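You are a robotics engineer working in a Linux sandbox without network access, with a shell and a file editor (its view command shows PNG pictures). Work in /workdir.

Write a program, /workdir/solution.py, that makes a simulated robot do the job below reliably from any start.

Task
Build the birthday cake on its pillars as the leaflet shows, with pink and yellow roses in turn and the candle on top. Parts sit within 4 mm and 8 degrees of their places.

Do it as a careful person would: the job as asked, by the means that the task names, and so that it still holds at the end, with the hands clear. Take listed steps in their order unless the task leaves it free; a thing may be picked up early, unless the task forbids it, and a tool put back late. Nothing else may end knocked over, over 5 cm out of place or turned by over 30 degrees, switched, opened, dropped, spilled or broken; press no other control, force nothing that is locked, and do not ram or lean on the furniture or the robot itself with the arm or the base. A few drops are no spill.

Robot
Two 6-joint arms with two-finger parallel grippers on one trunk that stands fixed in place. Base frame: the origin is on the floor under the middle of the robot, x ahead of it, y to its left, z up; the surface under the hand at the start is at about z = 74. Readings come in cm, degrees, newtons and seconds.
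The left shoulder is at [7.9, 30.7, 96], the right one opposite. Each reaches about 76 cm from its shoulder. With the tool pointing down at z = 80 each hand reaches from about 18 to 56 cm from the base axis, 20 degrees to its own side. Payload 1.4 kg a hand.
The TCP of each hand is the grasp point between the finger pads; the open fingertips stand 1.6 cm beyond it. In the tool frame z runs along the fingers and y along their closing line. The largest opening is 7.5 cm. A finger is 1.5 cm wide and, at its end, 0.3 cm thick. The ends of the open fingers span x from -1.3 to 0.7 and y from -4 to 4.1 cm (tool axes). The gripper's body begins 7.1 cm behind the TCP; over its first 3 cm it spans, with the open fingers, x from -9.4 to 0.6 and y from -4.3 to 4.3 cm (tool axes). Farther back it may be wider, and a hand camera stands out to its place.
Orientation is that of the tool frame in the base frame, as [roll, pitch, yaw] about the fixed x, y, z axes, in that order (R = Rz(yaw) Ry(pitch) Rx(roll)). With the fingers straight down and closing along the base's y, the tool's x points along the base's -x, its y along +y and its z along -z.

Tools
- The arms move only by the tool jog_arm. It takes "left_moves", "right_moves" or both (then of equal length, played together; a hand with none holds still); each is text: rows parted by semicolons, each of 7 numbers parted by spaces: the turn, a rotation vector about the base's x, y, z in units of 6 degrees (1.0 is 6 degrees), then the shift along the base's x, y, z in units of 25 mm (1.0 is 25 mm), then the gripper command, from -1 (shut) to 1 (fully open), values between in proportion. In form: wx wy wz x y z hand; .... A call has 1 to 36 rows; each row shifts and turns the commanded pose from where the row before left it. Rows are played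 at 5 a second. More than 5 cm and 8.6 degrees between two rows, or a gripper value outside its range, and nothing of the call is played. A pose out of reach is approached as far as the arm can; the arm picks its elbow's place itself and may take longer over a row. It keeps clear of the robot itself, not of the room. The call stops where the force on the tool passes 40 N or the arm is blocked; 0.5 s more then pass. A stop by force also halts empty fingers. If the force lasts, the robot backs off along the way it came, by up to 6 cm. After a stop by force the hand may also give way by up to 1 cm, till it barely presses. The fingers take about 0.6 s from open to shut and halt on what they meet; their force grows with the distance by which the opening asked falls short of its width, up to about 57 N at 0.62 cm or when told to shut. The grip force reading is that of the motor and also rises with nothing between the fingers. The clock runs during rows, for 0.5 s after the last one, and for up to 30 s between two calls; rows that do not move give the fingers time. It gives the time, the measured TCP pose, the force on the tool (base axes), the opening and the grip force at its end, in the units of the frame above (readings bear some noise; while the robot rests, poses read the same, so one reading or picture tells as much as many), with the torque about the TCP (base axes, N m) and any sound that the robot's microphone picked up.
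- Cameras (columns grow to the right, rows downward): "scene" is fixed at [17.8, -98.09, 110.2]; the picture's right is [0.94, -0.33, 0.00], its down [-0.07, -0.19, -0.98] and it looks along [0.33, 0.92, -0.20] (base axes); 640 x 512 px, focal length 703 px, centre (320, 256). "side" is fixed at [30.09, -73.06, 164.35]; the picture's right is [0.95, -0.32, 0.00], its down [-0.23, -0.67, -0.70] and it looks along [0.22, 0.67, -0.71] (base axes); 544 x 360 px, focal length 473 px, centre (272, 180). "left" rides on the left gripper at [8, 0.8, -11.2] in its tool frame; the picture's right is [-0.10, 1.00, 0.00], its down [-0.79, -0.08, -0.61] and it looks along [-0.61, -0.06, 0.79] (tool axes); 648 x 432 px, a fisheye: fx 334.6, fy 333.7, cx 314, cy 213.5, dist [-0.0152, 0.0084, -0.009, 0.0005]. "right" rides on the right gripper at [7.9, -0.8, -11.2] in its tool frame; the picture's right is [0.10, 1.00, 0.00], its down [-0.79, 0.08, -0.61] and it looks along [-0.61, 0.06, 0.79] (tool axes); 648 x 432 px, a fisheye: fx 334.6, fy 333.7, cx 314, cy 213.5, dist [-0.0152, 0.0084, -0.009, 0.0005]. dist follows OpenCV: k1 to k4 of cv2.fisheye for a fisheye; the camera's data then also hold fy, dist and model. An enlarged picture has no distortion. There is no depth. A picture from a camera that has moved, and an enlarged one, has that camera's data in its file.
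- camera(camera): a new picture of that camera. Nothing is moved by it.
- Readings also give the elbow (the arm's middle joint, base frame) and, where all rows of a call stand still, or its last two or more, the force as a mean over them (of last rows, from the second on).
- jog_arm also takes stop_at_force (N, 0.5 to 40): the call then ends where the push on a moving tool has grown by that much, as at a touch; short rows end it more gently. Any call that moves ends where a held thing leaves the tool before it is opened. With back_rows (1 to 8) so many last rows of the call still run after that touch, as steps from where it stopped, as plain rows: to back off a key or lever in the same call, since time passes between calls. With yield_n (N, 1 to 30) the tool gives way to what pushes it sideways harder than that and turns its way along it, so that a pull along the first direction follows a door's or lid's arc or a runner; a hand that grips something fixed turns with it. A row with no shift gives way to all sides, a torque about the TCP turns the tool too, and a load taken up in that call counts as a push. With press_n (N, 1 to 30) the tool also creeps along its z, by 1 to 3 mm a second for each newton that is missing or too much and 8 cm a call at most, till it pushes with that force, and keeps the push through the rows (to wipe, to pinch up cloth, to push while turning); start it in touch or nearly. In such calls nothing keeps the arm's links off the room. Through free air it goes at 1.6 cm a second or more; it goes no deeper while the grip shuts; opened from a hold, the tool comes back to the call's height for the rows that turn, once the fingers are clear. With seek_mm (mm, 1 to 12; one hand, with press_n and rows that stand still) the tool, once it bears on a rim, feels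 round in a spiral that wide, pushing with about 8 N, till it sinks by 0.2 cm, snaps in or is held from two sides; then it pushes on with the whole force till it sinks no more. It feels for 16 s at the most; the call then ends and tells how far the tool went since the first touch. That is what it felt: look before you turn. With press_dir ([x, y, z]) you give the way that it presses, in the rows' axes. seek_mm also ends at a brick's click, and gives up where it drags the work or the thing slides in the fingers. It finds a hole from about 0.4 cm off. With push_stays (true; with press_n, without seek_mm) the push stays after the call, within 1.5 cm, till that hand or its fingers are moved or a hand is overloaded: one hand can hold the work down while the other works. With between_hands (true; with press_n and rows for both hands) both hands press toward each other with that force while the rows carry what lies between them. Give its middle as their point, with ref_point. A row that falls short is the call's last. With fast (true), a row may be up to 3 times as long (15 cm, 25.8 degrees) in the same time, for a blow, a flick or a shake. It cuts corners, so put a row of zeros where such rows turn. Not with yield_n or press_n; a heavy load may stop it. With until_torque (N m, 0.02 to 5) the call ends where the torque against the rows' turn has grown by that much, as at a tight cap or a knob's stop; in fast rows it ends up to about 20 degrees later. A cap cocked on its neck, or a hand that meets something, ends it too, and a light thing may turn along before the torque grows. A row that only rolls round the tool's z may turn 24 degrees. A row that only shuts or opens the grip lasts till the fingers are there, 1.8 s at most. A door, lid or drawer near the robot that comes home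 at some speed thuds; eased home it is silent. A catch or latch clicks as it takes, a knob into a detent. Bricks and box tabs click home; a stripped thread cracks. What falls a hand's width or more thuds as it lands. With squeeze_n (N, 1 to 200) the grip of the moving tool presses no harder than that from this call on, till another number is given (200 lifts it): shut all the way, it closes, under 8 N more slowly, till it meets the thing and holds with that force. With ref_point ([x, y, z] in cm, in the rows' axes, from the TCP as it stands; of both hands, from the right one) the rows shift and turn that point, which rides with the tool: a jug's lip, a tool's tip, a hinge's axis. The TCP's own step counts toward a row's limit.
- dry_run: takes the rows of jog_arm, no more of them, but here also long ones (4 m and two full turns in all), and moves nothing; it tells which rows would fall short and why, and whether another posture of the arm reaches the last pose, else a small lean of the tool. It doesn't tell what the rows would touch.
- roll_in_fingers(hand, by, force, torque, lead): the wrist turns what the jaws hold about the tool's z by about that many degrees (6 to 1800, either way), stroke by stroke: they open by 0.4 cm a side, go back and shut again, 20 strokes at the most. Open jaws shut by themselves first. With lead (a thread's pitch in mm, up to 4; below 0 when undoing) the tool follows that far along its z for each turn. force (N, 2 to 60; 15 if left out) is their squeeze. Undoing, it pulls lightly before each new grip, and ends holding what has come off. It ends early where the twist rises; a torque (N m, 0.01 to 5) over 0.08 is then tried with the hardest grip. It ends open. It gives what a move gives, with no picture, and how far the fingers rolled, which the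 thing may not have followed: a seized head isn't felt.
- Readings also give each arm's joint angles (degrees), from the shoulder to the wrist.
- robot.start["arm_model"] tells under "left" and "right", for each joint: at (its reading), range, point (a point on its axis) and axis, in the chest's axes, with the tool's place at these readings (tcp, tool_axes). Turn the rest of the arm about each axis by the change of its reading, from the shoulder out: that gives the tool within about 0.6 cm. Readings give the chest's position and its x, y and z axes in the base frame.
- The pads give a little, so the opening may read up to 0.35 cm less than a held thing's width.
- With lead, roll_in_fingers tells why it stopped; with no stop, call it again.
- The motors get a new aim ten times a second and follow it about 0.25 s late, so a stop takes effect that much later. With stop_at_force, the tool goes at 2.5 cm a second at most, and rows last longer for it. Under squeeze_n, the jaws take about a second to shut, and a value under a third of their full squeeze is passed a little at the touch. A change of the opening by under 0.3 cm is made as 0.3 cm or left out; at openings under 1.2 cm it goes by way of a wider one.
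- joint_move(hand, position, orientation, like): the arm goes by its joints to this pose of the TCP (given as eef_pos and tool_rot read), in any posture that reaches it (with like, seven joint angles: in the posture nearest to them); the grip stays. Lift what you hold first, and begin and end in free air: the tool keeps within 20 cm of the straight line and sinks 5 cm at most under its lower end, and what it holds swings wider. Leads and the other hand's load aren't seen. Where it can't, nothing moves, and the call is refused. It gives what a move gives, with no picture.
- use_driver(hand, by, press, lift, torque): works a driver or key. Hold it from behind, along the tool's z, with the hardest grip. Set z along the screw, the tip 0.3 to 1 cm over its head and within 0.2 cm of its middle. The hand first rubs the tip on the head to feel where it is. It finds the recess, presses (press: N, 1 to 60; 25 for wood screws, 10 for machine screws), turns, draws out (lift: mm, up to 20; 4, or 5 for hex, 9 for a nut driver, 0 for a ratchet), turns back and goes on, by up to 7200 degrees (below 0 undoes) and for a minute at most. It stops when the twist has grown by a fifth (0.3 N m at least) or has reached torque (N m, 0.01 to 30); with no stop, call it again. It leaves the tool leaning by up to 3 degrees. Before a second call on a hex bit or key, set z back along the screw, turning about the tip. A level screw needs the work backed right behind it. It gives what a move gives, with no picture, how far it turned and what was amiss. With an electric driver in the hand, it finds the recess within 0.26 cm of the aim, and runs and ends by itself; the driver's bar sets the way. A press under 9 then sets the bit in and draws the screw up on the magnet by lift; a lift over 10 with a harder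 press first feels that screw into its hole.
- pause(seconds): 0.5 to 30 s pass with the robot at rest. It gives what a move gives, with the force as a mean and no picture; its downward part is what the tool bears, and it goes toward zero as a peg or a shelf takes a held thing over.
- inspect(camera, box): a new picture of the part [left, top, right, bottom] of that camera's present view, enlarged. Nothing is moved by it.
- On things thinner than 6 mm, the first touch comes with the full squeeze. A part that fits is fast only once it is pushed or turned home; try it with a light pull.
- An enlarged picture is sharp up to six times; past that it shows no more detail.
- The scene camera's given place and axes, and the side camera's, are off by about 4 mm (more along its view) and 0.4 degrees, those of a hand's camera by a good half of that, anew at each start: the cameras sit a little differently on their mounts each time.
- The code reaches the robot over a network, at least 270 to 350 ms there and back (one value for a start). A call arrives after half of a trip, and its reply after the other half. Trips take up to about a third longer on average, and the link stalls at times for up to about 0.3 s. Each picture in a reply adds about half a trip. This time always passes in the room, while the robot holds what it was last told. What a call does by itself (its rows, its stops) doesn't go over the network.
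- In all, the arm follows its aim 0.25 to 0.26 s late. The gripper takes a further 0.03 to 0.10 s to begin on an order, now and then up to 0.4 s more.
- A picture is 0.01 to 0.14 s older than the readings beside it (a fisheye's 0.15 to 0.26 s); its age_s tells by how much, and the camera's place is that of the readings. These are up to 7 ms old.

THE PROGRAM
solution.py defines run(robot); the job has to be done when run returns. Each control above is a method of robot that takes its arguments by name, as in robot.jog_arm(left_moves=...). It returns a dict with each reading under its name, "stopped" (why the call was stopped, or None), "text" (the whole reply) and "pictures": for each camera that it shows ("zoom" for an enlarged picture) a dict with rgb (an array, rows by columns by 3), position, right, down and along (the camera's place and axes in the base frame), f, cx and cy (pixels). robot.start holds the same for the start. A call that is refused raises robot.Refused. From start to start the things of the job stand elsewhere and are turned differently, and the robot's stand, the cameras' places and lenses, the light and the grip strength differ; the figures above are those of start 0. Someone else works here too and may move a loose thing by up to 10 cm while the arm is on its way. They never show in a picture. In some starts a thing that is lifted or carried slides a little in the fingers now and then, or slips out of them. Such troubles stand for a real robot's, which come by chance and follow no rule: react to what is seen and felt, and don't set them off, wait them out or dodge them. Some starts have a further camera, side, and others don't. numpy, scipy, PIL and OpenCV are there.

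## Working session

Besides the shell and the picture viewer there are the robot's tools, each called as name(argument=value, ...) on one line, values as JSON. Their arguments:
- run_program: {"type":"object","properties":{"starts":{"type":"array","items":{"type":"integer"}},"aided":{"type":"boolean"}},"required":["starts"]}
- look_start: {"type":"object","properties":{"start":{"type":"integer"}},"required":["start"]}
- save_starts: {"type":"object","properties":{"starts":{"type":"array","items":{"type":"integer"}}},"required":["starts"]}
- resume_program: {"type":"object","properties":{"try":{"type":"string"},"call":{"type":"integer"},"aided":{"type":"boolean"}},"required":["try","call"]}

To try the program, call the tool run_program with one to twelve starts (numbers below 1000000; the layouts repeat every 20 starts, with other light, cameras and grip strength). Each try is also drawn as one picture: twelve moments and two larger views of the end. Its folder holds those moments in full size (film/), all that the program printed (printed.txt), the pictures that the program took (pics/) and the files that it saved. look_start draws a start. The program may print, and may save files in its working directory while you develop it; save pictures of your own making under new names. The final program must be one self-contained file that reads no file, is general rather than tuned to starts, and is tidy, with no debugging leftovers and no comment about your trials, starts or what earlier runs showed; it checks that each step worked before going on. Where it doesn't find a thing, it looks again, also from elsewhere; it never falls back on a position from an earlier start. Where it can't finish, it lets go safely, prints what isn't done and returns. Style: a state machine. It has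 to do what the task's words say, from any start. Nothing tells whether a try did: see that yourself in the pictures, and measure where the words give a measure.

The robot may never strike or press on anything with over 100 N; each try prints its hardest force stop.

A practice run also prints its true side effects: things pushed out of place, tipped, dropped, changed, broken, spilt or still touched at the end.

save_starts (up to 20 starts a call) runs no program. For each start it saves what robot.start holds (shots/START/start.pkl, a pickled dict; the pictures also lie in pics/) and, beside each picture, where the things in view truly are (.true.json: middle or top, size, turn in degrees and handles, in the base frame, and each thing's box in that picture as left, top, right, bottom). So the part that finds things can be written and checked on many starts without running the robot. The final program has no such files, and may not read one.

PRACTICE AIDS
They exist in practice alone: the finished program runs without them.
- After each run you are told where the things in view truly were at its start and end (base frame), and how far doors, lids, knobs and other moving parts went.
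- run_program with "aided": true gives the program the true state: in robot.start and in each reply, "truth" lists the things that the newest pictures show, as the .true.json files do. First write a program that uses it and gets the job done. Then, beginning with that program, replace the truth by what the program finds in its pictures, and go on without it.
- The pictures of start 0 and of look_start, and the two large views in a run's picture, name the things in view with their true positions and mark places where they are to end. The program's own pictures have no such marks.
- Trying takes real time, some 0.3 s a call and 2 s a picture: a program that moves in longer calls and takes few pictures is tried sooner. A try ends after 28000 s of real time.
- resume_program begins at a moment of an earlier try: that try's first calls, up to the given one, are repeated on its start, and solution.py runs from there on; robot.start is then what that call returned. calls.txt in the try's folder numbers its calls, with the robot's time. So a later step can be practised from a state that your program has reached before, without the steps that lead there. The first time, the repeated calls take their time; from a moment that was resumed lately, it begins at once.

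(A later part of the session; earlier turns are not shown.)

```bash
cd /workdir && ls -la . src tools && wc -l src/* && cat tools/build.sh && cat src/40_task.py
```

```text
.:
total 108
drwxr-xr-x  9 agent agent  4096 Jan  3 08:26 .
drwxr-xr-x 22 root  root   4096 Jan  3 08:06 ..
drwxr-xr-x  2 agent agent  4096 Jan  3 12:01 __pycache__
drwxr-xr-x  2 agent agent  4096 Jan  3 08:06 pics
drwxr-xr-x 75 agent agent  4096 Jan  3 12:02 runs
drwxr-xr-x 30 agent agent  4096 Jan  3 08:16 shots
-rw-r--r--  1 agent agent 72814 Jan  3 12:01 solution.py
drwxr-xr-x  2 agent agent  4096 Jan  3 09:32 src
drwxr-xr-x  3 agent agent  4096 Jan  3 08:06 start0
drwxr-xr-x  2 agent agent  4096 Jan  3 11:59 tools

src:
total 88
drwxr-xr-x 2 agent agent  4096 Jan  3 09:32 .
drwxr-xr-x 9 agent agent  4096 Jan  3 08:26 ..
-rw-r--r-- 1 agent agent 11428 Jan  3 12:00 10_geometry.py
-rw-r--r-- 1 agent agent 15071 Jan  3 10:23 20_vision.py
-rw-r--r-- 1 agent agent  8384 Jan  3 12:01 30_arms.py
-rw-r--r-- 1 agent agent 11062 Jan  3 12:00 35_scene.py
-rw-r--r-- 1 agent agent 18605 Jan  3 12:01 40_task.py
-rw-r--r-- 1 agent agent  6995 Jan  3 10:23 90_dev.py

tools:
total 64
drwxr-xr-x 2 agent agent 4096 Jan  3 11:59 .
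drwxr-xr-x 9 agent agent 4096 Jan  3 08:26 ..
-rw-r--r-- 1 agent agent 1380 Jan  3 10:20 b_survey.py
-rw-r--r-- 1 agent agent 3013 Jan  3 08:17 base.py
-rw-r--r-- 1 agent agent 2457 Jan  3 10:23 bench.py
-rwxr-xr-x 1 agent agent  401 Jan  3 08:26 build.sh
-rw-r--r-- 1 agent agent 2323 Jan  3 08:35 dev.py
-rw-r--r-- 1 agent agent 1502 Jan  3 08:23 dims.py
-rw-r--r-- 1 agent agent 1165 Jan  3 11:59 drift.py
-rw-r--r-- 1 agent agent  651 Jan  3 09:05 ed.py
-rw-r--r-- 1 agent agent  868 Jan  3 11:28 forces.py
-rw-r--r-- 1 agent agent 1625 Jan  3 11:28 margins.py
-rw-r--r-- 1 agent agent  516 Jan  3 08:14 mont.py
-rw-r--r-- 1 agent agent 2828 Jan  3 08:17 probe_head.py
-rwxr-xr-x 1 agent agent  226 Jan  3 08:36 resume.sh
-rw-r--r-- 1 agent agent  630 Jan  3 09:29 slides.py
  290 src/10_geometry.py
  281 src/20_vision.py
  174 src/30_arms.py
  229 src/35_scene.py
  374 src/40_task.py
  115 src/90_dev.py
 1463 total
#!/bin/bash
# usage: build.sh [final]
cd /workdir
cat src/[1-8]*.py > solution.py
if [ "$1" != final ]; then
  echo "STATES = $(sed -n '/-- states/,$p' src/*_task.py | grep -oP '^    def \K\w+' | python3 -c 'import sys;print(sys.stdin.read().split())')" >> solution.py
  cat src/90_dev.py >> solution.py
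  [ -n "$1" ] && cat "$1" >> solution.py
fi
python3 -m py_compile solution.py; wc -l solution.py


# ---------------------------------------------------------------- the job

class Job:
    """The state machine: each state is a method that returns the next state, and any trouble leads to recover."""

    # Where the left hand looks over the table from, the right one opposite: place, inward bearing, tilt.
    LOOKOUTS = [((30, 26, TABLE + 27), 0, 33), ((31, 42, TABLE + 25), 12, 38), ((30, 16, TABLE + 22), -8, 42)]
    TILTS = (35, 40, 45, 50)
    MOST_TROUBLES = 8
    MOST_COST = 9
    # For each degree that a round part would end turned against the cake.
    ASKEW_COST = 0.03

    def __init__(self, robot):
        self.robot, self.scene, self.steps = robot, Scene(robot), leaflet_steps()
        self.step = self.part = self.arm = None
        self.grasp = self.gripped = self.bearing = None
        self.lookouts = itertools.cycle(self.LOOKOUTS)
        self.troubles = self.jams = 0

    def run(self):
        state = self.survey
        while state is not None:
            try:
                state = state()
            except (Trouble, self.robot.Refused, ValueError) as trouble:
                print(f"{state.__name__}: {trouble}")
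                self.troubles += 1
                state = self.recover if self.troubles < self.MOST_TROUBLES + 3 else self.report

    # ------------------------------------------------------------ planning

    @property
    def watcher(self):
        return next(arm for arm in self.scene.arms if arm is not self.arm)

    @property
    def holding(self):
        return self.part is not None and self.part.rides_on(self.arm.hand)

    @property
    def seat(self):
        return self.scene.seat(self.step)

    @property
    def height(self):
        """How far the part's foot is above its seat."""
        return self.part.position[2] - self.seat[2, 3]

    def obstacles(self, part=None):
        return [thing for thing in self.scene.resting() if thing is not part]

    def cost(self, arm, part, hands, foot):
        """How awkward each of the hand's poses is for holding the part with its foot there, and rising from there."""
        obstacles = self.obstacles(part)
        tops = [thing.position[2] + thing.height for thing in obstacles
                if isinstance(thing, Part) and norm((thing.position - foot)[:2]) < 8]
        raised = np.array([shifted(hand, (max(tops + [foot[2] + 3]) + 2 - foot[2]) * UP) for hand in hands])
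        aside = wrapped(np.array([tool_bearing(hand) for hand in hands]) - arm.bearing_to(foot))
        points = gripper_points(min(part.kind.width + 0.7, FULL_OPENING))
        return arm.strain(hands) + 0.5 * arm.strain(raised) + crowding(hands, points, obstacles) + 0.1 * (aside / 45) ** 2

    def plan(self, part, arm):
        """The cheapest way for the arm to take the part to the seat: its cost, and the hand in the part's frame."""
        kind, seat = part.kind, self.seat
        bearings = np.arange(-90, 91, 5.0)

        def holds(T, tilt):
            upright = pose(T[:3, 3], swing(UP, T[:3, 2]))
            axes = [tool_axes(bearing, tilt) for bearing in bearings]
            tips = [kind.tip[0] * UP + kind.tip[1] * yawed(bearing)[:, 0] for bearing in bearings]
            hands = np.array([upright @ pose(tip - R @ FINGERTIP, R) for tip, R in zip(tips, axes)])
            return hands, self.cost(arm, part, hands, T[:3, 3])

        owed = heading(seat[:3, 0]) - heading(part.T[:3, 0])
        askew = np.abs(wrapped(bearings - bearings[:, None] - owed, kind.symmetry or 360))
        placing = {tilt: holds(seat, tilt)[1] for tilt in (self.TILTS[0] - 5, *self.TILTS)}
        options = []
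        for tilt in self.TILTS:
            hands, cost = holds(part.T, tilt)
            cost += (placing[tilt] + (0.3 if kind.symmetry else self.ASKEW_COST) * askew).min(1)
            # Steep fingers give the best view, but the seat must stay in reach if the part pivots in them.
            cost += 0.03 * (tilt - self.TILTS[0]) + 0.4 * min(placing[tilt - 5].min(), 2.5)
            options.append((cost.min(), inverse(part.T) @ hands[cost.argmin()]))
        return min(options, key=lambda option: option[0])

    def hand_over_seat(self, bearing, height):
        """The hand's pose that holds the part upright at a height over its seat."""
        hand, part, seat = self.arm.hand.T, self.part.T, self.seat
        R = swing(part[:3, 2], UP)
        yaw = wrapped(bearing - tool_bearing(R @ hand[:3, :3]))
        if self.part.kind.symmetry:
            yaw += wrapped(heading(seat[:3, 0]) - heading(R @ part[:3, 0]) - yaw, self.part.kind.symmetry)
        return pose(seat[:3, 3] + height * UP, yawed(yaw) @ R @ part[:3, :3]) @ inverse(self.part.local)

    def choose_bearing(self):
        """From where the hand best comes to the seat, with the part as it now lies in the fingers."""
        square = tool_bearing(self.arm.hand.T) + heading(self.seat[:3, 0]) - heading(self.part.T[:3, 0])
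        asides = np.arange(-120, 121, 3.0)
        hands = np.array([self.hand_over_seat(square + aside, 0) for aside in asides])
        cost = self.cost(self.arm, self.part, hands, self.seat[:3, 3]) + self.ASKEW_COST * np.abs(asides)
        if cost.min() > self.MOST_COST:
            raise Trouble(f"the {self.part.name} cannot be brought to its place as it is held")
        return tool_bearing(hands[cost.argmin()])

    # ------------------------------------------------------------ moving and measuring

    def travel(self, arm, goal):
        """Goes up, across and down to the goal, no higher than is needed to clear everything."""
        start, points = arm.hand.T, gripper_points(max(arm.width, arm.opening))
        if self.holding and arm is self.arm:
            points = np.vstack([points, carried(self.part.local, self.part.points)])
        lowest = min(start[2, 3], goal[2, 3])
        for floor in np.arange(lowest, lowest + 35, 0.7):
            ends = [shifted(T, max(floor - T[2, 3], 0) * UP) for T in (start, goal)]
            if np.all(gaps(placed_at(line_between(*ends), points), self.obstacles()) > 1.2):
                break
        else:
            raise Trouble(f"the {arm.name} hand has no free way")
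        corners = [T for T, end in zip(ends, (start, goal)) if T[2, 3] > end[2, 3]]
        for T in corners + [goal]:
            arm.go(T)

    def withdraw(self, lookout):
        """Takes both hands back to a lookout, the working one first."""
        (x, y, z), inward, tilt = lookout
        for arm in sorted(self.scene.arms, key=lambda arm: arm is not self.arm):
            self.travel(arm, pose((x, arm.side * y, z), tool_axes(-arm.side * inward, tilt)))

    def watch(self, target):
        """Takes the idle hand to where its camera sees a point on the cake well, from that arm's own side."""
        arm, cake = self.watcher, self.scene.cake.position
        height = max(target[2] - cake[2], 0)
        spots = target + grid(0.6, 0.6, 0.6) + 0.5 * UP
        goals, costs = [], []
        for azimuth, aside in itertools.product(range(90, 30, -5), (0, 10, 20)):
            eye = cake - 30 * yawed(-arm.side * azimuth)[:, 0] + (16 + 0.5 * height) * UP
            axes = tool_axes(-arm.side * (azimuth - aside), 40 + 0.8 * height)
            goals.append(pose(eye - axes @ arm.camera.local[:3, 3], axes))
            hidden = np.mean(first_hits(eye, spots, self.obstacles())[0] < norm(spots - eye, axis=1) - 1.5)
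            costs.append(2 * hidden + 0.02 * abs(azimuth - 70) + 0.01 * aside)
        goal = goals[np.argmin(costs + arm.strain(np.array(goals)))]
        if norm(goal - arm.hand.T) > 1:
            self.travel(arm, goal)
        if arm.opening < FULL_OPENING:
            arm.open(FULL_OPENING)

    def sight_part(self):
        """Locates the hand and the part that it reaches for, and makes sure that nothing in view has been moved."""
        scene, part = self.scene, self.part
        views = scene.look(self.arm)
        free = standing(part, 0.08 if part.kind.peg else 0.4, 3 * bool(part.kind.symmetry))
        gone = scene.missing(views) if scene.fit_near(views, part, free) else [part]
        if gone:
            scene.things.remove(gone[0])
            raise Trouble(f"the {gone[0].name} is not where it was")

    def grips_part(self):
        """Whether the fingers stand as far apart as the part is wide, less what it and the pads give."""
        return 0.85 * self.part.kind.width - 0.35 < self.arm.width < self.part.kind.width + 0.25

    def find_held(self, views):
        """Finds how the part lies in the fingers: it may slide and pivot between the pads, but hardly across them.

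        Returns that freedom, for further fits.
        """
        part = self.part
        if not self.grips_part():
            raise Trouble(f"the fingers do not grip the {part.name}")
        part.local = self.gripped
        axis, across = part.T[:3, 2], self.arm.hand.T[:3, 1]
        for cm, degrees in ((0.45, 6), (1.0, 15)):
            free = Free(part, (cm, 0.08, cm), (0.7, degrees, degrees * bool(part.kind.symmetry)), part.waist,
                        np.array([np.cross(across, axis), across, axis]).T)
            if self.scene.fit_near(views, part, free):
                return free
        raise Trouble(f"the {part.name} is not seen in the fingers")

    def measure(self):
        """Finds the held part and its seat together, in the views of both hands."""
        scene, target = self.scene, self.part.position + UP
        views = scene.look(self.arm, target, 7) + [self.watcher.camera.close(target, 9.5)]
        scene.locate_hand(self.watcher, views[2:])
        frees = [standing(scene.cake, 0.1, 0.5)] + [Free(arm.hand, 0.3, 1) for arm in scene.arms]
        if isinstance(scene.base(self.step), Part):
            frees.append(Free(scene.base(self.step), 0.1, 0.3))
        refine(views, scene.resting(), scene.world, frees)
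        if support(views, [scene.base(self.step)], scene.world)[0] < SEEN:
            raise Trouble(f"the {self.step.base} is not where it was")
        frees.append(self.find_held(views[1:]))
        refine(views, scene.things, scene.world, frees)
        for arm in scene.arms:
            arm.learn_error()
        if norm((self.part.local - self.gripped)[:3, 3]) > 0.6:
            self.gripped = self.part.local

    def lower(self, level, stride, centring):
        """Lowers the part in strides until it is at that height over its seat, or meets resistance."""
        aim = self.height
        while level + 0.12 < self.height < aim + 0.6 and not self.arm.bears_down():
            drop = min(self.height - level + 0.05, stride)
            off = (self.part.position - self.seat[:3, 3]) * (1, 1, 0)
            self.arm.jog(np.clip(-0.5 * off, -centring, centring) - drop * UP, 0.25)
            aim -= drop

    # ------------------------------------------------------------ states

    def survey(self):
        """Looks over the whole table, from one lookout after another until every part is found."""
        for lookout in itertools.islice(self.lookouts, len(self.LOOKOUTS)):
            self.withdraw(lookout)
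            views = self.scene.look_round()
            if self.scene.take_stock(views, [step.name for step in self.steps]):
                break
        if not self.holding:
            return self.choose
        self.find_held(views + [self.arm.camera.close(self.part.position + 2 * UP, 7)])
        return self.carry

    def choose(self):
        """Takes the leaflet's next open step, and picks a part, an arm and a grasp for it."""
        scene = self.scene
        self.step = next((step for step in self.steps if step.part is None), None)
        if self.step is None:
            return self.finish
        spare = [part for part in scene.named(self.step.name) if part.parent is None]
        if not spare:
            raise Trouble(f"no {self.step.name} is seen")
        seat, options = self.seat[:3, 3], []
        for part, arm in itertools.product(spare, scene.arms):
            if arm.side * (part.position - scene.cake.position)[1] > -8:
                cost, grasp = self.plan(part, arm)
                across = arm.side * (seat - scene.cake.position)[1] < -1
                if cost < self.MOST_COST:
                    options.append((cost + 0.2 * norm(part.position - seat) + 3 * across, part, arm, grasp))
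        if not options:
            raise Trouble(f"no {self.step.name} can be reached")
        _, self.part, self.arm, self.grasp = min(options, key=lambda option: option[0])
        return self.approach

    def approach(self):
        """Brings the open fingers around the part, looking again from above it and from just short of it."""
        arm, part = self.arm, self.part
        self.watch(self.seat[:3, 3] + self.step.sinks * UP)
        arm.opening = min(part.kind.width + 2.4, FULL_OPENING)
        # From right above a tall part, the camera would see too little of the board.
        back = max(part.height - 4.5, 0) * yawed(tool_bearing(part.T @ self.grasp))[:, 0]
        self.travel(arm, shifted(part.T @ self.grasp, part.clear - back))
        self.sight_part()
        self.travel(arm, shifted(part.T @ self.grasp, part.clear))
        arm.go(shifted(part.T @ self.grasp, 0.7 * UP), 0.5, stop_at_force=9)
        self.sight_part()
        arm.steer(part.T @ self.grasp, 0.1)
        return self.grip

    def grip(self):
        """Shuts the fingers, lifts the part clear of its holder and finds how it lies in them."""
        arm, part = self.arm, self.part
        arm.shut(part.kind.squeeze)
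        if not self.grips_part():
            raise Trouble(f"the fingers missed the {part.name}")
        part.attach(arm.hand)
        part.local[1, 3] -= carried(part.local, part.waist)[1]
        self.gripped, self.jams = part.local, 0
        arm.jog((part.kind.peg + 1.6) * UP, 0.8)
        self.find_held([arm.camera.close(part.position + 2 * UP, 6)])
        return self.carry

    def carry(self):
        """Takes the part to well above its seat."""
        self.bearing = self.choose_bearing()
        self.watch(self.seat[:3, 3] + self.step.sinks * UP)
        self.travel(self.arm, self.hand_over_seat(self.bearing, self.step.sinks + 1.6))
        return self.align

    def align(self):
        """Steers the part until it hangs upright just over its seat. After jams, it tries a little to one side."""
        aside = 0.15 * (self.jams > 1) * yawed(137 * self.jams)[:, 0]
        most_lean = min(7 / self.step.sinks, 2.5)
        for attempt in range(6):
            self.measure()
            off = norm((self.part.position - self.seat[:3, 3] - aside)[:2])
            settled = attempt and off < 0.2 and lean(self.part.T) < most_lean + 0.3 * attempt
            if off > 0.07 or not settled:
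                goal = shifted(self.hand_over_seat(self.bearing, self.step.sinks + 0.4), aside)
                self.arm.steer(goal, 0.07, self.part.local[:3, 3])
            if settled:
                return self.enter
        raise Trouble(f"the {self.part.name} does not settle over its place")

    def enter(self):
        """Lowers the part a little way in and looks whether it has caught, since a miss can hardly be felt."""
        self.lower(self.step.sinks - 0.6, 0.35, 0.05)
        self.measure()
        return self.insert if self.height < self.step.sinks - 0.25 else self.back_out

    def insert(self):
        """Lowers the part the rest of the way."""
        self.lower(0, 1.0, 0)
        return self.release if self.height < 0.35 else self.back_out

    def back_out(self):
        """Lifts a part that has missed its seat or jammed in it, to try again."""
        self.jams += 1
        self.arm.steer(shifted(self.arm.hand.T, (self.step.sinks + 0.8 - self.height) * UP), 0.2)
        if self.jams % 4 == 0:
            raise Trouble(f"the {self.part.name} does not go in")
        return self.align

    def release(self):
        """Opens the fingers just enough, and draws them straight up."""
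        arm, part = self.arm, self.part
        part.attach(None)
        part.T = pose(self.seat[:3, 3], swing(part.T[:3, 2], UP) @ part.T[:3, :3])
        arm.open(part.kind.width + 0.7)
        arm.jog(part.clear, 0.8)
        return self.check

    def check(self):
        """Measures how the part sits, in the views of both hands."""
        scene, part = self.scene, self.part
        views = scene.look(self.arm) + [self.watcher.camera.close(carried(part.T, part.waist), 9.5)]
        scene.locate_hand(self.watcher, views[1:])
        free = Free(part, (0.2, 0.2, 0.4), (2, 2, 2 * bool(part.kind.symmetry)), part.waist)
        if not scene.fit_near(views, part, free):
            raise Trouble(f"the {part.name} is not seen in its place")
        if norm(part.position - self.seat[:3, 3]) > 0.35 or lean(part.T) > 6:
            raise Trouble(f"the {part.name} does not sit well")
        part.attach(scene.base(self.step))
        self.step.part, self.troubles = part, 0
        return self.choose

    def recover(self):
        """Gets the working hand free, with the part if it still holds it, for a fresh look."""
        arm, part = self.arm, self.part
        if self.holding:
            arm.shut(part.kind.squeeze)
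            if arm.width < 0.3:
                if norm((part.position - self.seat[:3, 3])[:2]) < 0.4:
                    return self.release
                self.scene.things.remove(part)
                part.attach(None)
        if arm is not None and arm.opening == 0 and not self.holding:
            arm.open(max(arm.width, part.kind.width) + 1)
        return self.survey if self.troubles < self.MOST_TROUBLES else self.give_up

    def give_up(self):
        """Lays a held part down on the bare table, in front of the board."""
        if self.holding:
            arm, part = self.arm, self.part
            axes = tool_axes(0, 20)
            outermost = np.vstack([carried(part.local, part.points), FINGERTIP])
            spot = carried(self.scene.board.T, (-21, arm.side * 22, 0.3 - BOARD_THICKNESS))
            goal = pose(spot - (outermost @ axes[2]).min() * UP, axes)
            self.travel(arm, shifted(goal, 3 * UP))
            arm.steer(goal, 0.2)
            part.attach(None)
            arm.open(FULL_OPENING)
        return self.finish

    def finish(self):
        """Takes the hands clear of the cake."""
        self.withdraw(self.LOOKOUTS[0])
        return self.report

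    def report(self):
        undone = [step.name for step in self.steps if step.part is None]
        print("Not placed: " + ", ".join(undone) if undone else "The cake is built.")


def run(robot):
    Job(robot).run()
```

```bash
cd /workdir && cat src/35_scene.py; cat /tmp/x_faults.py; cat tools/ed.py
```

```text
# ---------------------------------------------------------------- the kit, and where it is

# width: where it is gripped. tip: the fingertips' height over its foot, and how far they reach past its axis.
# symmetry: the turn (degrees) after which it fits again, 0 if round. holders: its places on the board.
# peg: how deep it stands in them.
Kind = namedtuple("Kind", "solids width tip squeeze symmetry holders peg")
KINDS = {
    "top tier": Kind(tier_solids(), 5.6, (1.7, 0.3), 4, 0, [], 0.0),
    "plate": Kind(plate_solids(), 1.2, (0.8, 0.3), 25, 90, [PLATE_STAND], 0.0),
    "pillar": Kind(pillar_solids(), 1.6, (7.1, 0.5), 20, 0, PILLAR_SLOTS, 3.0),
    "pink rose": Kind(rose_solids("rose"), 2.3, (1.95, -0.2), 20, 0, ROSE_SLOTS, 1.6),
    "yellow rose": Kind(rose_solids("yellow"), 2.3, (1.95, -0.2), 20, 0, ROSE_SLOTS, 1.6),
    "candle": Kind(candle_solids(), 1.2, (2.8, 0.4), 15, 0, [CANDLE_SLOT], 1.4),
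}

# A thing counts as seen where the pictures bear out this share of its outline.
SEEN = 0.5


class Part(Body):
    """waist is the point between the pads; clear is the rise from the grasp that takes the fingers off the part."""

    def __init__(self, name):
        super().__init__(name, KINDS[name].solids)
        self.kind = KINDS[name]
        self.points = np.vstack([solid.points for solid in self.solids if solid.radius > 0.5])
        self.height = self.points[:, 2].max()
        self.waist = (self.kind.tip[0] + 0.8) * UP
        self.clear = (self.height - self.kind.tip[0] + 1.8) * UP


class Step:
    """One part's place: on which body, where its foot goes in that body's frame, and how far it sinks in."""

    def __init__(self, name, base, foot, sinks):
        self.name, self.base, self.foot, self.sinks = name, base, foot, sinks
        self.part = None


def leaflet_steps():
    """The cake's frame faces away from the robot, as in the leaflet's view from above."""
    far_first = sorted(PILLAR_HOLES, key=lambda at: -round(at[0], 2))
    return ([Step("pillar", "cake", (*at, -6.0), 6.0) for at in far_first]
            + [Step("pink rose", "cake", (*at, -1.6), 1.6) for at in ROSE_HOLES[0::2]]
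            + [Step("yellow rose", "cake", (*at, -1.6), 1.6) for at in ROSE_HOLES[5::-2]]
            + [Step("plate", "cake", (0, 0, 4.5), 0.8), Step("top tier", "plate", (0, 0, 0.4), 2.7),
               Step("candle", "top tier", (0, 0, 3.1), 1.4)])


def standing(body, cm, degrees=0.0):
    """The freedom of a thing that stands on something: it may slide and turn."""
    return Free(body, (cm, cm, 0.035), (0, 0, degrees))


class Scene:
    """What is where, as far as the cameras have shown."""

    def __init__(self, robot):
        self.arms = [Arm(robot, "left"), Arm(robot, "right")]
        self.fixed = [Camera(robot, name) for name in ("scene", "side") if name in robot.start["pictures"]]
        self.board, self.cake = Body("board", board_solids()), Body("cake", cake_solids())
        self.things = []

    @property
    def world(self):
        return self.things + [arm.hand for arm in self.arms]

    def named(self, name):
        return [thing for thing in self.things if thing.name == name]

    def resting(self):
        return [thing for thing in self.things if not any(thing.rides_on(arm.hand) for arm in self.arms)]

    def on_board(self, point):
        return self.board.T @ pose(point)

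    def base(self, step):
        if not self.named(step.base):
            raise Trouble(f"the {step.base} is not seen")
        return self.named(step.base)[0]

    def seat(self, step):
        return pose(carried(self.base(step).T, step.foot), self.cake.T[:3, :3])

    def fit(self, views, body, free):
        """Fits the body to the views. Returns the share of it that is seen: none, if the fit has strayed too far."""
        search(views, [body], self.world, free)
        refine(views, [body], self.world, [free])
        share, count = support(views, [body], self.world)
        return share * min(count / 15, 1) * (norm(free.spent) < 4)

    def fit_best(self, views, body, poses, freedom):
        """Fits the body from each of the poses and leaves it in the best. Returns the share of it that is seen."""
        results = [(0.0, body.T)]
        for T in poses:
            body.T = T
            results.append((self.fit(views, body, freedom()), body.T))
        share, body.T = max(results, key=lambda result: result[0])
        return share

    def fit_near(self, views, body, free):
        """Fits the body close to where it should be. Returns whether it is seen there; if not, it stays as it was."""
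        before = body.local
        seen = self.fit(views, body, free) > SEEN
        if not seen:
            body.local = before
        return seen

    def locate_hand(self, arm, views, landmarks=None):
        """Finds where the hand truly is, from the resting things in its camera's views."""
        landmarks = landmarks or self.resting()
        guess, results = arm.hand.T, []
        for cm, degrees in ((0.3, 1.0), (0.6, 3.0), (1.0, 5.0)):
            arm.hand.T = guess
            free = Free(arm.hand, cm, degrees)
            search(views[:1], landmarks, self.world, free)
            refine(views, landmarks, self.world, [free])
            results.append((support(views, landmarks, self.world)[0], arm.hand.T))
            if results[-1][0] > 0.8:
                break
        share, arm.hand.T = max(results, key=lambda result: result[0])
        if share < 0.4:
            arm.hand.T = guess
            raise Trouble(f"the {arm.name} camera does not show what it should")
        arm.learn_error()

    def look(self, arm, point=None, radius=None):
        """Takes a wide view with the hand's camera, and a close one of a point; locates the hand by them."""
        views = [arm.camera.wide()] + ([] if point is None else [arm.camera.close(point, radius)])
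        self.locate_hand(arm, views)
        return views

    def look_round(self):
        """Takes a wide view with every camera, and places the cameras by the board."""
        views = [camera.wide() for camera in self.fixed + [arm.camera for arm in self.arms]]
        if not self.things:
            self.calibrate(views)
        for arm, view in zip(self.arms, views[-2:]):
            self.locate_hand(arm, [view], [self.board])
        return views

    def find_board(self, view):
        """Seeks the board around the bluest patch of the table within the arms' reach."""
        spots = grid(35, 60, 1.0) + (50, 0, TABLE + BOARD_THICKNESS)
        pixels = view.project(spots)
        warmth = np.where(view.shows(pixels), view.colours(pixels[:, None], 1.5)[:, 0, 1:].sum(1), 10)
        blue = spots[warmth < np.percentile(warmth, 2) + 0.12]
        poses = [pose(blue.mean(0), yawed(yaw)) for yaw in range(0, 360, 6)]
        likely = sweep([view], self.board, [], poses, grid(12, 12, 1.5), 6)
        return self.fit_best([view], self.board, likely, lambda: Free(self.board, (1.5, 1.5, 0.7), (0.3, 0.3, 3))) > SEEN

    def calibrate(self, views):
        """Finds the board, and how the cameras sit on their mounts: the hands' by the fingers, the others by the board."""
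        if not any(self.find_board(view) for view in views):
            raise Trouble("the board is not seen")
        self.board.T = self.cake.T = pose(self.board.position, yawed(heading(self.board.T[:3, 0])))
        self.things = [self.board]
        for arm, view in zip(self.arms, views[-2:]):
            fingers = Body("fingers", finger_face_solids(arm.opening), parent=arm.hand)
            mount = Free(arm.camera, 0.25, 0.2)
            search([arm.camera.first, view], [fingers], [], mount)
            refine([arm.camera.first, view], [fingers], [], [mount])
        frees = [Free(camera, 0.6, 0.5) for camera in self.fixed] + [Free(arm.hand, 0.5, 3) for arm in self.arms]
        for view, free in zip(views, frees):
            search([view], [self.board], self.world, free)
        refine(views, [self.board], self.world, frees + [Free(self.board, 2, (0, 0, 3))])

    def missing(self, views):
        """The loose things that the views should show, but do not."""
        loose = [thing for thing in self.things[1:] if thing.parent is None]
        seen = [(thing, *support(views, [thing], self.world)) for thing in loose]
        return [thing for thing, share, count in seen if count > 25 and share < 0.35]

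    def find_standing(self, views, body, heights, period):
        """Seeks an upright thing all over the board and around it, then its turn in close views.

        Returns whether it is seen.
        """
        axes = yawed(heading(body.T[:3, 0]))
        poses = [pose(self.board.position + z * UP, axes) for z in heights]
        likely = sweep(views, body, self.world, poses, grid(24, 42, 1.0), 6)
        share = self.fit_best(views, body, likely, lambda: standing(body, 0.8))
        if period and share > SEEN / 2:
            place = body.position
            views = [arm.camera.close(place, 10) for arm in self.arms]
            turned = [pose(place, yawed(yaw) @ axes) for yaw in np.arange(-period / 2, period / 2, 2)]
            likely = sweep(views, body, [], turned, grid(0.3, 0.3, 0.3), 3)
            share = self.fit_best(views, body, likely, lambda: Free(body, 0.4, (0.3, 0.3, 3)))
            body.T = pose(place, yawed(heading(body.T[:3, 0])))
        return share > SEEN

    def find_cake(self, views):
        known = self.cake in self.things
        if known and self.fit_near(views, self.cake, standing(self.cake, 0.3, 2)):
            return
        if not self.find_standing(views, self.cake, [CAKE_HEIGHT], 180):
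            raise Trouble("the cake is not seen")
        if not known:
            self.things.append(self.cake)

    def find_part(self, views, name):
        """Seeks one more part of this name: in its holders, or standing free. Returns whether it is found."""
        part = Part(name)
        kind = part.kind
        if kind.peg:
            places = [self.on_board(holder - kind.peg * UP) for holder in kind.holders]
            vacant = [T for T in places if all(norm(T[:3, 3] - thing.position) > 1 for thing in self.things)]
            found = any(self.fit_best(views, part, [T], lambda: standing(part, 0.08)) > SEEN for T in vacant)
        else:
            heights = [holder[2] for holder in kind.holders] + [0, -BOARD_THICKNESS]
            found = self.find_standing(views, part, heights, kind.symmetry)
        if found:
            self.things.append(part)
        return found

    def take_stock(self, views, wanted):
        """Forgets the parts that are no longer where they were, and seeks those of the wanted that are lacking.

        Returns whether all are there.
        """
        self.find_cake(views)
        for thing in self.missing(views):
            self.things.remove(thing)
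        for name in KINDS:
            while len(self.named(name)) < wanted.count(name) and self.find_part(views, name):
                pass
        return all(len(self.named(name)) == wanted.count(name) for name in KINDS)

_DONE = set()
def once(*k):
    if k in _DONE: return False
    _DONE.add(k); log("!! INJECT", *k); return True
_enter0 = Job.enter
def enter(self):
    if once("miss", self.step.name):
        a = np.random.default_rng(len(_DONE) + int(self.scene.board.position[0] * 1000)).uniform(0, 360)
        self.arm.steer(shifted(self.arm.hand.T, 0.42 * yawed(a)[:, 0]), 0.07)
        self.arm.shift_error = self.arm.shift_error - 0.42 * yawed(a)[:, 0]; self.arm.jog()
    return _enter0(self)
Job.enter = enter
def _fail(name, kind):
    old = getattr(Job, name)
    def new(self, *a):
        if self.step.name == kind and once(name, kind):
            self.scene.fit_near = lambda *a: False
            try: return old(self, *a)
            finally: del self.scene.fit_near
        return old(self, *a)
    new.__name__ = name; setattr(Job, name, new)
def freeze(job, name): pass
_fail("check", "pillar"); _fail("check", "yellow rose"); _fail("check", "plate"); _fail("check", "top tier")
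_fail("find_held", "pillar"); _fail("find_held", "candle"); _fail("sight_part", "pink rose"); _fail("sight_part", "plate")
def sub(f,a,b,n=1):
    f={'g':'/workdir/src/10_geometry.py','v':'/workdir/src/20_vision.py','a':'/workdir/src/30_arms.py','t':'/workdir/src/40_task.py','d':'/workdir/src/90_dev.py','s':'/workdir/src/35_scene.py'}.get(f,f)
    s=open(f).read();assert a in s,(f,a);assert n==0 or s.count(a)==n,(s.count(a),a);open(f,'w').write(s.replace(a,b))
def between(f,a,z,b):
    f={'g':'/workdir/src/10_geometry.py','v':'/workdir/src/20_vision.py','a':'/workdir/src/30_arms.py','t':'/workdir/src/40_task.py','d':'/workdir/src/90_dev.py','s':'/workdir/src/35_scene.py'}.get(f,f)
    s=open(f).read();i=s.index(a);j=s.index(z,i+1);open(f,'w').write(s[:i]+b+s[j:])
```

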